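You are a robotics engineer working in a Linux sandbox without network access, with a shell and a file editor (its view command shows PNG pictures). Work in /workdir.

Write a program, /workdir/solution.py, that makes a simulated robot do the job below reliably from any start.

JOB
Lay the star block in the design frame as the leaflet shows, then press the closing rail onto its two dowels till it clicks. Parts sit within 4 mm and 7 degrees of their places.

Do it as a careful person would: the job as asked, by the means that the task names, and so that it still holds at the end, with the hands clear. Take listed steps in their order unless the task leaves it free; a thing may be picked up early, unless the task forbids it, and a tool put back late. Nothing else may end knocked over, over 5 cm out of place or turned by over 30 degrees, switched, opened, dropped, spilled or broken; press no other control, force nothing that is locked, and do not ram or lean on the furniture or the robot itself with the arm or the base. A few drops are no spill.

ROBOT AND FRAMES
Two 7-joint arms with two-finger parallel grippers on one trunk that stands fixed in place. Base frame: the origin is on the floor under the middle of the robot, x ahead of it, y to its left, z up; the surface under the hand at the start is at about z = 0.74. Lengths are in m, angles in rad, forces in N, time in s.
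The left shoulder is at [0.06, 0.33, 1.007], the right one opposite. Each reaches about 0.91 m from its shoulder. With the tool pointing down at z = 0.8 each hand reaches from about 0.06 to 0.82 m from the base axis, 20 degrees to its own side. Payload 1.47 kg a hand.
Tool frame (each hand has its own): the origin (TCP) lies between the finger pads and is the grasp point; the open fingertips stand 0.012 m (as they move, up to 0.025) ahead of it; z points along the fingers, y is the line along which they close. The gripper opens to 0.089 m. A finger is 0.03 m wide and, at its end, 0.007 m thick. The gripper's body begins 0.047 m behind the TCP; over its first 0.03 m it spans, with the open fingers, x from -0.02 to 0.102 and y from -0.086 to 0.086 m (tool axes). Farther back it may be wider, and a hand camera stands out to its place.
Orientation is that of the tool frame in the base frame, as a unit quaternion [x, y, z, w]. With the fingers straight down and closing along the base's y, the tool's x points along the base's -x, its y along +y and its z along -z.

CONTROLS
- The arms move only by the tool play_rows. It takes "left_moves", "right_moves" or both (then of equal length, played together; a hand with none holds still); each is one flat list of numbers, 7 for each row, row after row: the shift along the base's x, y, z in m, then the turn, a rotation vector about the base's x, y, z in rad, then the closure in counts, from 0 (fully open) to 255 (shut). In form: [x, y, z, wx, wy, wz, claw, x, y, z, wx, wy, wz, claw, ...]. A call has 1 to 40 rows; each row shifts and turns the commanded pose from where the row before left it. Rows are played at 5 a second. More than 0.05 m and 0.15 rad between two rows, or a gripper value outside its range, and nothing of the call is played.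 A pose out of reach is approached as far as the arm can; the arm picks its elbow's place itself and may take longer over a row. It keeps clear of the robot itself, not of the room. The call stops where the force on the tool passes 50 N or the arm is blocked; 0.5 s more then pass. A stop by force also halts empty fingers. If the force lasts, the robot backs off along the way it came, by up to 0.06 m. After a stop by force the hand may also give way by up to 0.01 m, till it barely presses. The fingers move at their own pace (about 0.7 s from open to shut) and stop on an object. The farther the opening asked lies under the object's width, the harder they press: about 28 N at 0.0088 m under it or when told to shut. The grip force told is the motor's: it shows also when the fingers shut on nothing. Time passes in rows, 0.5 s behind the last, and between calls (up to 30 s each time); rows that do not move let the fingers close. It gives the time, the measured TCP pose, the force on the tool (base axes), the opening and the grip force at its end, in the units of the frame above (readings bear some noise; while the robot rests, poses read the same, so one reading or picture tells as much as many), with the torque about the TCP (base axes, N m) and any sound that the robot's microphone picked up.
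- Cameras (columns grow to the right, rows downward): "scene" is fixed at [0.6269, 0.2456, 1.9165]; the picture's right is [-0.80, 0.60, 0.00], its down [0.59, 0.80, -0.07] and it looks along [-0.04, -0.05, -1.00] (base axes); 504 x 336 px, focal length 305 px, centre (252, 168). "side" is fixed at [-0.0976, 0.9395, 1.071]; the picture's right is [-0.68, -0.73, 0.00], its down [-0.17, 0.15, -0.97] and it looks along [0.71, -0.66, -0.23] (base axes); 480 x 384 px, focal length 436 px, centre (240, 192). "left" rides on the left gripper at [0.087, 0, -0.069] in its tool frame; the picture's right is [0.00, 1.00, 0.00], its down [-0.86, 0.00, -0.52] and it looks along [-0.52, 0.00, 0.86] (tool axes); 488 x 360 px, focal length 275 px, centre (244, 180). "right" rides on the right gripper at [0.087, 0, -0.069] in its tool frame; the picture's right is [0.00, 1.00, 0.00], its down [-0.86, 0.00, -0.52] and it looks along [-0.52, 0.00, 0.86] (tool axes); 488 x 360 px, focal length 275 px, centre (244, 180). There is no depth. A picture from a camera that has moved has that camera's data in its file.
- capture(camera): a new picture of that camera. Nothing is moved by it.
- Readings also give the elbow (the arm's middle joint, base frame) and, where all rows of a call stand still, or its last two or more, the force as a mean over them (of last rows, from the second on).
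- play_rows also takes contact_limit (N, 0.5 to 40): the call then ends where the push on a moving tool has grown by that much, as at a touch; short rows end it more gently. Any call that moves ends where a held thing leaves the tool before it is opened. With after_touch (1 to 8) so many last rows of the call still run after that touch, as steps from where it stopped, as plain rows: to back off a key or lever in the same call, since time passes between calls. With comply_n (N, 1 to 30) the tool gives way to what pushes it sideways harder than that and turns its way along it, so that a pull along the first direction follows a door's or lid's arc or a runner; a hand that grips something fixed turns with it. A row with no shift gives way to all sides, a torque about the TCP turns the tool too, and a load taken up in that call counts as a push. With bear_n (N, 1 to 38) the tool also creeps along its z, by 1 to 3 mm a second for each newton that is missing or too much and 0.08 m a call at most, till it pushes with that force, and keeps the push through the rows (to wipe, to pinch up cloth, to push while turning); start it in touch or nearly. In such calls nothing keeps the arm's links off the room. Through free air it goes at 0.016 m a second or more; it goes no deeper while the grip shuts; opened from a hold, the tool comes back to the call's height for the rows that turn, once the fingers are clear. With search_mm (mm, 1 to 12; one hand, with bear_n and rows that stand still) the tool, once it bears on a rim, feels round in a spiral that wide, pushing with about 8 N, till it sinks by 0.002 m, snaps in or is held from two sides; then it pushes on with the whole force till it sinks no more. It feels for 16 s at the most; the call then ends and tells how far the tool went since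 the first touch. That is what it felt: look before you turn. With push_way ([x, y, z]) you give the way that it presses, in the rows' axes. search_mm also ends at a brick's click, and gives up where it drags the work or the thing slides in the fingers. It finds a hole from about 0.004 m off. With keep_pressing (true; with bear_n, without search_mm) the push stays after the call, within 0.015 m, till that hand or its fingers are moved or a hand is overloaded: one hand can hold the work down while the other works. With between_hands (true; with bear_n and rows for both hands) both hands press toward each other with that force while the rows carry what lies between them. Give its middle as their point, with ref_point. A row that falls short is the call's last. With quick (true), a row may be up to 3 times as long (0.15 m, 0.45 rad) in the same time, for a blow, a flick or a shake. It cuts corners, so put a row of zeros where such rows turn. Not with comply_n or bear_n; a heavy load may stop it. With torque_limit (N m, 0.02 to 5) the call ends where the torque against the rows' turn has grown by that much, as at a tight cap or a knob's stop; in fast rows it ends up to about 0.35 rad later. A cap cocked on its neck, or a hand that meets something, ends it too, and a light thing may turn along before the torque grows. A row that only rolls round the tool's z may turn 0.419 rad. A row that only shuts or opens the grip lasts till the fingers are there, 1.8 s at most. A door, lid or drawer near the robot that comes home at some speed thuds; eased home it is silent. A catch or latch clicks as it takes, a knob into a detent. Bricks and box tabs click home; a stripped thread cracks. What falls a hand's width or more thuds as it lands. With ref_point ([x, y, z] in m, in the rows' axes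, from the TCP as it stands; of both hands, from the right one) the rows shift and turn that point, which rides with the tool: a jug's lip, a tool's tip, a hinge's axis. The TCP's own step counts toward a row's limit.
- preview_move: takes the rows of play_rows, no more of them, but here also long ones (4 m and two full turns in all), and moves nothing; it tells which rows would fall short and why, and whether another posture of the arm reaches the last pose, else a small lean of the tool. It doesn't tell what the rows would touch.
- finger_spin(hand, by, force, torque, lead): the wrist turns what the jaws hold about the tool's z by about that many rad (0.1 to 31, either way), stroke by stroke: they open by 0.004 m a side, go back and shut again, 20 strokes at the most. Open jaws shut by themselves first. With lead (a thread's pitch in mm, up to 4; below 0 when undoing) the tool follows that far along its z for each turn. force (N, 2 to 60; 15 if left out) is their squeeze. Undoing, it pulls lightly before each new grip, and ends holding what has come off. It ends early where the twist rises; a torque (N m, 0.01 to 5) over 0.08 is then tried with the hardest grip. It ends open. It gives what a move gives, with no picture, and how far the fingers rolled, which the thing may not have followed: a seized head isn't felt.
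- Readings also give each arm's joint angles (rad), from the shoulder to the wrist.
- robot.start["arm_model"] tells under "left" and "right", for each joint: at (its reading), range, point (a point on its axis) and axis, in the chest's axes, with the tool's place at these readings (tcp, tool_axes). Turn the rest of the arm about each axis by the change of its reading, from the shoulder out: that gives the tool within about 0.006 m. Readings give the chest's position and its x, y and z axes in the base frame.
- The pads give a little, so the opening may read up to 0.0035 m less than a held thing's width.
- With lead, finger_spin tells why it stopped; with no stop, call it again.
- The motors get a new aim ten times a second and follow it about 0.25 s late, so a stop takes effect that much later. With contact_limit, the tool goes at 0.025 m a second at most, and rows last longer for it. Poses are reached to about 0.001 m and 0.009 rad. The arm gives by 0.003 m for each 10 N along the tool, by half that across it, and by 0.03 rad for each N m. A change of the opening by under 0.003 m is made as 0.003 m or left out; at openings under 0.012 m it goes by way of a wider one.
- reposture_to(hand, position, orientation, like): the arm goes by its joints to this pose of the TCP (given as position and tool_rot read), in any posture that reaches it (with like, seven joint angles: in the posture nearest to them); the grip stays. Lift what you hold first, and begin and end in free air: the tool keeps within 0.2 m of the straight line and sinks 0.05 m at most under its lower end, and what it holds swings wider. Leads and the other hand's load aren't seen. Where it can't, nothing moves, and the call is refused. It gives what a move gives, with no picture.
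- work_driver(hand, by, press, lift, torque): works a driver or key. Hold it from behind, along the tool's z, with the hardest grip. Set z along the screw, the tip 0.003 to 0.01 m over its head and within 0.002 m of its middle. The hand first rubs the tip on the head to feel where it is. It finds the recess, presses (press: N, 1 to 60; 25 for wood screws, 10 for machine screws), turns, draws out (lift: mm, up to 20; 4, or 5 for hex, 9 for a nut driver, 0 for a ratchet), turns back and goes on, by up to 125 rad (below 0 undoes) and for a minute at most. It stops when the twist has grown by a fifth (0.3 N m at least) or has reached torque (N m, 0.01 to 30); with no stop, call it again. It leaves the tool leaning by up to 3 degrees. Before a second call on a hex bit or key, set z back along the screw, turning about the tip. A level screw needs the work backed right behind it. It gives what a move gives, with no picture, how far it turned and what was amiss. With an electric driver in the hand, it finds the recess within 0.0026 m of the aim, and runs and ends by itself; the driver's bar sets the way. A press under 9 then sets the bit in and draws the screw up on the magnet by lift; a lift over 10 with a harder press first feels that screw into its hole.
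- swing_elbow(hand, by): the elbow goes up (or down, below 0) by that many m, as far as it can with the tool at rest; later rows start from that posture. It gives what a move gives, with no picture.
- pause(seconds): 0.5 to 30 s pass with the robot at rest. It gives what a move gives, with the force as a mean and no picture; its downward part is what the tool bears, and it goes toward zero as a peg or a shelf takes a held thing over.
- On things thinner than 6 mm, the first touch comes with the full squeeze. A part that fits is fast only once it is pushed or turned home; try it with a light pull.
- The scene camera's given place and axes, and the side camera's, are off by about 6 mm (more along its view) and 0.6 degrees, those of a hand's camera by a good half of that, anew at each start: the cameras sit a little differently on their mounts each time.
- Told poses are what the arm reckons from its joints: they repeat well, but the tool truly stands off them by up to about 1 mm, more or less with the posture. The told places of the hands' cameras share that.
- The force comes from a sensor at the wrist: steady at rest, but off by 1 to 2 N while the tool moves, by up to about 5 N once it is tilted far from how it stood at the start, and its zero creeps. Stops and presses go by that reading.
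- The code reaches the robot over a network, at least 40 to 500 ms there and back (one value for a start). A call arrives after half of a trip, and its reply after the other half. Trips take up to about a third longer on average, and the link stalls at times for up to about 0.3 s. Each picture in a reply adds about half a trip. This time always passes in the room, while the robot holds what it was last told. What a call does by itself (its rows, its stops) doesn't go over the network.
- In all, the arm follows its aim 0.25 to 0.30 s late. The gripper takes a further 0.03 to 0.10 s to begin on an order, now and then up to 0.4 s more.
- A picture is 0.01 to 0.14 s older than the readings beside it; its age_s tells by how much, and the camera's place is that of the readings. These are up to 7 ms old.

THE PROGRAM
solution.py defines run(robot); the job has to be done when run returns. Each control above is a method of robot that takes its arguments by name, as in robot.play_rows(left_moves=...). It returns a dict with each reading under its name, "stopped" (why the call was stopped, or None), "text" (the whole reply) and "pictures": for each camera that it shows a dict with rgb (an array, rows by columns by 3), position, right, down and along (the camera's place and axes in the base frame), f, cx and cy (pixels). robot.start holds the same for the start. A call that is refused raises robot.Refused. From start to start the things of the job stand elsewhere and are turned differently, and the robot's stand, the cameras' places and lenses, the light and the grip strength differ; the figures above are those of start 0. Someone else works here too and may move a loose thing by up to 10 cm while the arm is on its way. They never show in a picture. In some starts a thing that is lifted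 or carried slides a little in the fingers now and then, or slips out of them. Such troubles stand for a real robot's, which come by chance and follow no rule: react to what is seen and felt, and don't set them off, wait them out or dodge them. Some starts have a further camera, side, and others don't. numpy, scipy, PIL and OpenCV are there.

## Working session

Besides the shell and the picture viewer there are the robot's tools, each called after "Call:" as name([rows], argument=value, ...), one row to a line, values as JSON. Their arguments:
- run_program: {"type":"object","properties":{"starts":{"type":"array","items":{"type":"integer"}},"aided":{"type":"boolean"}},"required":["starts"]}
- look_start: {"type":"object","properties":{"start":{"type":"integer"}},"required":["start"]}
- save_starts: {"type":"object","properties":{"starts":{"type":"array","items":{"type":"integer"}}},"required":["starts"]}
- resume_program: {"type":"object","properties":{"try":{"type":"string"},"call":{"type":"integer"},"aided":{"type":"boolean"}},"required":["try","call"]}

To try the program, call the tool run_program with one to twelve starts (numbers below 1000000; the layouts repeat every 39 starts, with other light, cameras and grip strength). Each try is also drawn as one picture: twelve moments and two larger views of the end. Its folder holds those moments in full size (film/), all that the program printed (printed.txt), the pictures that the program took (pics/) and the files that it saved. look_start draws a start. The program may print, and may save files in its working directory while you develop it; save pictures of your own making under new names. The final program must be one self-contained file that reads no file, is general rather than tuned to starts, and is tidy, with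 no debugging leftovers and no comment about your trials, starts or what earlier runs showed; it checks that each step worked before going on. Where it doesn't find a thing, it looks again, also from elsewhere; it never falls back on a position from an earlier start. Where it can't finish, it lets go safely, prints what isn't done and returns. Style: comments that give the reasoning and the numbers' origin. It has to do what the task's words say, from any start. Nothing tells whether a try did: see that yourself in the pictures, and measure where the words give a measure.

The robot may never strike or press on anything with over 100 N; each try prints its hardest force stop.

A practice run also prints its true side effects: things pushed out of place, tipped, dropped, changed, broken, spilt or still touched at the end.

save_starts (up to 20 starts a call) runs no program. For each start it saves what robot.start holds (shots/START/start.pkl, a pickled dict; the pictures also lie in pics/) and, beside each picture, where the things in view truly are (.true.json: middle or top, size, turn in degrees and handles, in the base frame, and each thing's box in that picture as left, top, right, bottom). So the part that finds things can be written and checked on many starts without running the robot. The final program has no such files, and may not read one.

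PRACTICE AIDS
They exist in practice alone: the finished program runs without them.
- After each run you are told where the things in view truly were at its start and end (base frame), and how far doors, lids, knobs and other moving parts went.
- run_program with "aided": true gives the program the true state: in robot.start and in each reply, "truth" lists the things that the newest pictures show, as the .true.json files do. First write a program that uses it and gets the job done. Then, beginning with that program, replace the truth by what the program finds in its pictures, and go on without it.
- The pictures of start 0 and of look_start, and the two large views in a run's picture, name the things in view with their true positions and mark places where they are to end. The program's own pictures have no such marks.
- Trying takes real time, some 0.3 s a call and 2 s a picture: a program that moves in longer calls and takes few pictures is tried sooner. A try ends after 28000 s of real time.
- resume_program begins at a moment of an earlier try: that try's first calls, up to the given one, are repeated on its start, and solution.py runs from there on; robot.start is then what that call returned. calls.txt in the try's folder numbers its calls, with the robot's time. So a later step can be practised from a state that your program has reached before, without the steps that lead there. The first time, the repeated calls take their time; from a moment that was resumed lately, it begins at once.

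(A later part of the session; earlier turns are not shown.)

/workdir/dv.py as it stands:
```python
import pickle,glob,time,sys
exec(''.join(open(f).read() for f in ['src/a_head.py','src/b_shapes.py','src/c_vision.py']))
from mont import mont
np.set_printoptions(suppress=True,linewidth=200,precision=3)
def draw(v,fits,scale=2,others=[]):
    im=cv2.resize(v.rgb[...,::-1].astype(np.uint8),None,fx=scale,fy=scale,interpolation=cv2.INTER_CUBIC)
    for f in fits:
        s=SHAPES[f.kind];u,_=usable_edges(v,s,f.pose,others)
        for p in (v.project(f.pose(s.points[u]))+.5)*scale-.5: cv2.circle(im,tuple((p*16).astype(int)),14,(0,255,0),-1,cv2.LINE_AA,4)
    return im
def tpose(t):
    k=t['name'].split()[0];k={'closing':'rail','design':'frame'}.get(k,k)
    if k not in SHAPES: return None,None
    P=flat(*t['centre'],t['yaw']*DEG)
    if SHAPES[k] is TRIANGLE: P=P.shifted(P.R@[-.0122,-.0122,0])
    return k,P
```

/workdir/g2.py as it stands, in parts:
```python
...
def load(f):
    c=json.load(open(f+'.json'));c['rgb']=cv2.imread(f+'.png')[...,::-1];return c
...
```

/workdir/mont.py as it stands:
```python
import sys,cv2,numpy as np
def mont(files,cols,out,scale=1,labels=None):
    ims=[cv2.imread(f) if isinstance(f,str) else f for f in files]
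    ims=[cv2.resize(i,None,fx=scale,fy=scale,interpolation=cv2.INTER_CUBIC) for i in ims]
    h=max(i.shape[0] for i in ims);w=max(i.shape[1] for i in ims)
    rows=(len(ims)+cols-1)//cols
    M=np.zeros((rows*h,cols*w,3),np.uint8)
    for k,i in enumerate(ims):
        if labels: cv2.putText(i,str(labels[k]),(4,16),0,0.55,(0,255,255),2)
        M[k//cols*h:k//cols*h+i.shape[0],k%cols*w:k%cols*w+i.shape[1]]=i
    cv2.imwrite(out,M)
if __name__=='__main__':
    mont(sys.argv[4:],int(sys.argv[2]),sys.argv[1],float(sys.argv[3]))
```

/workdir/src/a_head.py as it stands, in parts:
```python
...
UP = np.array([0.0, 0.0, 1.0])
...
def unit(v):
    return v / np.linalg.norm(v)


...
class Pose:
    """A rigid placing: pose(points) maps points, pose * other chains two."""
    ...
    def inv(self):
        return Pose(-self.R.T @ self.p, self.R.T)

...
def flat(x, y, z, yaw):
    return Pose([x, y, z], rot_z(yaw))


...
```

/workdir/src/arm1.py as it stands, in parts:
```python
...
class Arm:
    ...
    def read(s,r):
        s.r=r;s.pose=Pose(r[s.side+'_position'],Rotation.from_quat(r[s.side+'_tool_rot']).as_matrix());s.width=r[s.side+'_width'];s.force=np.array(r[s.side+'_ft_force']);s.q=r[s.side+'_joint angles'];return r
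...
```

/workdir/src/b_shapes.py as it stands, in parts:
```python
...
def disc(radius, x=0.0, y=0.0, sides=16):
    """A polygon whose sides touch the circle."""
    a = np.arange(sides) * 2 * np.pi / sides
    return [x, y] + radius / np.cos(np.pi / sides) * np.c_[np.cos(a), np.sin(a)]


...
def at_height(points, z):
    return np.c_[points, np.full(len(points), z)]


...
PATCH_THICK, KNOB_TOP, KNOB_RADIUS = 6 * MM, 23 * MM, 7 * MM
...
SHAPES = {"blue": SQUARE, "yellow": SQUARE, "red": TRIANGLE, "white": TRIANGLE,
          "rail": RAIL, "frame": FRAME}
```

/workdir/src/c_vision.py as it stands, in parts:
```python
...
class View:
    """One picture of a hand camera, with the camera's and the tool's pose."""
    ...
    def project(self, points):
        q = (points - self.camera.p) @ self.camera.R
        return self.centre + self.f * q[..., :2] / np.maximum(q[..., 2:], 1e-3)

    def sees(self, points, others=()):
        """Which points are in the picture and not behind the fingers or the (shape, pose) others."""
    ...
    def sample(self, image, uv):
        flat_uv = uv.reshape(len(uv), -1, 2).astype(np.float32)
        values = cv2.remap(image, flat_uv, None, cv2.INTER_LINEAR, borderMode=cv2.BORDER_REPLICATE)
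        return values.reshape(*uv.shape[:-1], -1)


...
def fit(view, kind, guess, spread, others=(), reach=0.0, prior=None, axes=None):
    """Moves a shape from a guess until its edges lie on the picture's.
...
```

View /workdir/v/a.png

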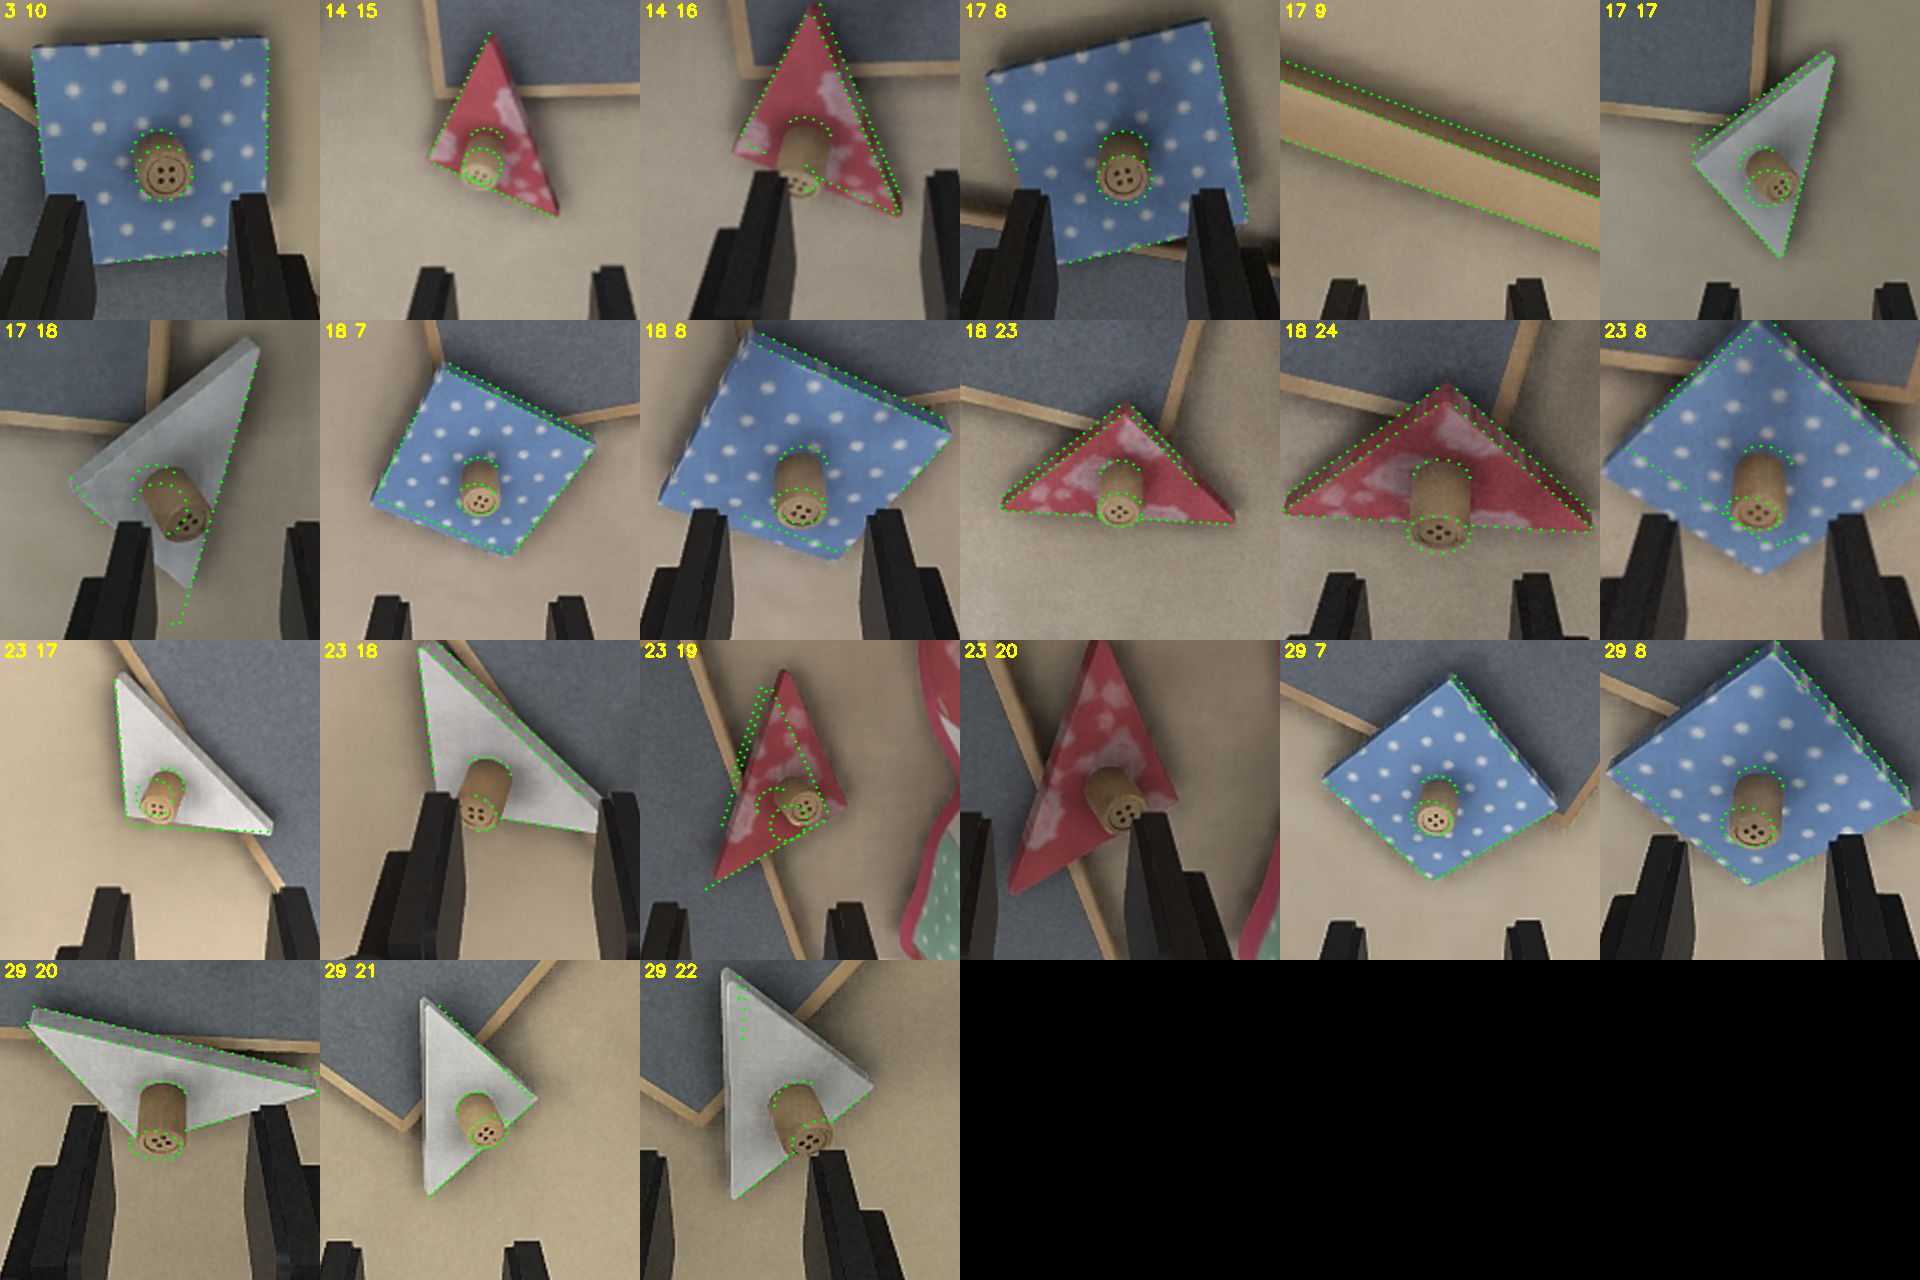

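```bash
cd /workdir && cat > t6.py <<'EOF'
exec(open('dv.py').read())
M=pickle.load(open('mounts.pkl','rb'))
from collections import defaultdict
D=defaultdict(list)
for s in (3,8,14,17,18,22,23,29):
    S,T=pickle.load(open(f'runs/007_start{s}/shots.pkl','rb'));TT=[(*tpose(t),t) for t in T if tpose(t)[0]]
    for i,c in enumerate(S):
        if (s,c['side']) not in M or c['tag'] in('survey',): continue
        v=View(c,Pose(*M[s,c['side']]),c['width'])
        def add(n,pts):
            pts=pts[v.sees(pts)]
            if len(pts)>3: D[n].append(np.median(v.sample(v.tone.astype(np.float32),v.project(pts)),0))
        for k,P,t in TT:
            if k=='frame':
                F=flat(*P.p[:2],.759,P.yaw+np.pi/2);add('mat',F(SHAPES[k].face[::20]*.8));add('wall',F(at_height(np.c_[np.full(20,.106),np.linspace(-.1,.1,20)],.008)));continue
            if t['tilt'] or np.linalg.norm(P.p-v.camera.p)>.3: continue
            P=flat(*P.p[:2],t['foot_top_z'][0],P.yaw);sh=SHAPES[k]
            if v.sees(P(sh.face)).mean()<.5: continue
            f=fit(v,k,P,(1,1,.5,.1,.1,1));P=f.pose
            add(k+' top',P(sh.face))
            if k!='rail': add('knob top',P(at_height(disc(.0045),KNOB_TOP)));d=unit((v.camera.p-P.p)*[1,1,0]);add('knob side',P.p+d*.007+np.outer(np.linspace(.011,.018,5),UP)) if np.linalg.norm((v.camera.p-P.p)[:2])>.6*(v.camera.p-P.p)[2] else 0
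            eye=P.inv()(v.camera.p);sight=eye-sh.points;side=(sight*sh.normals).sum(1)/(sight**2).sum(1)*np.abs(sh.rise)*v.f
            m=(side>4)&(sh.rise>0)&sh.on_body
            if m.sum()>4: add(k+' side',P(sh.points[m]+[0,0,sh.top/2]))
            if t['foot_top_z'][0]>.745: add('felt',P(sh.points[sh.on_body&(sh.rise>0)]+.015*sh.normals[sh.on_body&(sh.rise>0)]))
for n in sorted(D):
    A=np.array(D[n]);print('%-12s'%n,len(A),*[np.percentile(A[:,j],[2,20,50,80,98]).round(2) for j in range(3)])
EOF
python t6.py
```

```text
blue side    7 [-0.75 -0.69 -0.62 -0.61 -0.58] [-0.04 -0.04 -0.04 -0.03 -0.03] [-1.12 -0.89 -0.83 -0.73 -0.66]
blue top     15 [-0.73 -0.71 -0.69 -0.67 -0.66] [-0.05 -0.05 -0.04 -0.03 -0.03] [-0.25 -0.18 -0.12 -0.03 -0.  ]
felt         48 [-0.35 -0.34 -0.32 -0.04  0.13] [-0.04 -0.04 -0.03 -0.01  0.01] [-0.54 -0.47 -0.39 -0.28 -0.06]
knob side    38 [0.1  0.16 0.25 0.32 0.51] [-0.02  0.    0.01  0.03  0.04] [-0.79 -0.72 -0.6  -0.48 -0.39]
knob top     46 [0.03 0.13 0.2  0.22 0.3 ] [-0.01  0.01  0.01  0.02  0.03] [-0.44 -0.24 -0.16 -0.05  0.08]
mat          60 [-0.25 -0.23 -0.22 -0.21 -0.21] [0.02 0.02 0.03 0.03 0.03] [-0.28 -0.23 -0.19 -0.12 -0.02]
rail side    11 [0.18 0.19 0.25 0.28 0.33] [0.02 0.02 0.02 0.03 0.03] [-0.95 -0.8  -0.72 -0.6  -0.48]
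rail top     11 [0.14 0.15 0.17 0.18 0.21] [0.01 0.01 0.02 0.02 0.02] [-0.13 -0.09 -0.05  0.    0.04]
red side     2 [0.17 0.19 0.22 0.26 0.28] [-0.36 -0.34 -0.32 -0.3  -0.29] [-1.2  -1.15 -1.07 -0.99 -0.95]
red top      17 [0.24 0.27 0.3  0.33 0.42] [-0.39 -0.33 -0.32 -0.26 -0.22] [-0.58 -0.51 -0.43 -0.35 -0.32]
wall         58 [0.15 0.22 0.25 0.29 0.33] [-0.06 -0.05 -0.05 -0.04 -0.04] [-0.78 -0.67 -0.6  -0.53 -0.39]
white side   11 [-0.23 -0.23 -0.22 -0.21 -0.2 ] [-0.03 -0.03 -0.03 -0.03 -0.03] [-0.66 -0.63 -0.59 -0.5  -0.41]
white top    15 [-0.24 -0.22 -0.21 -0.2  -0.2 ] [-0.03 -0.03 -0.03 -0.02 -0.02] [-0.02  0.04  0.07  0.12  0.18]
yellow side  5 [1.34 1.37 1.4  1.46 1.51] [0.45 0.45 0.46 0.49 0.5 ] [-1.6  -1.47 -1.43 -1.35 -1.2 ]
yellow top   7 [1.1  1.1  1.14 1.16 1.19] [0.34 0.36 0.37 0.38 0.4 ] [-0.49 -0.47 -0.44 -0.4  -0.34]
```

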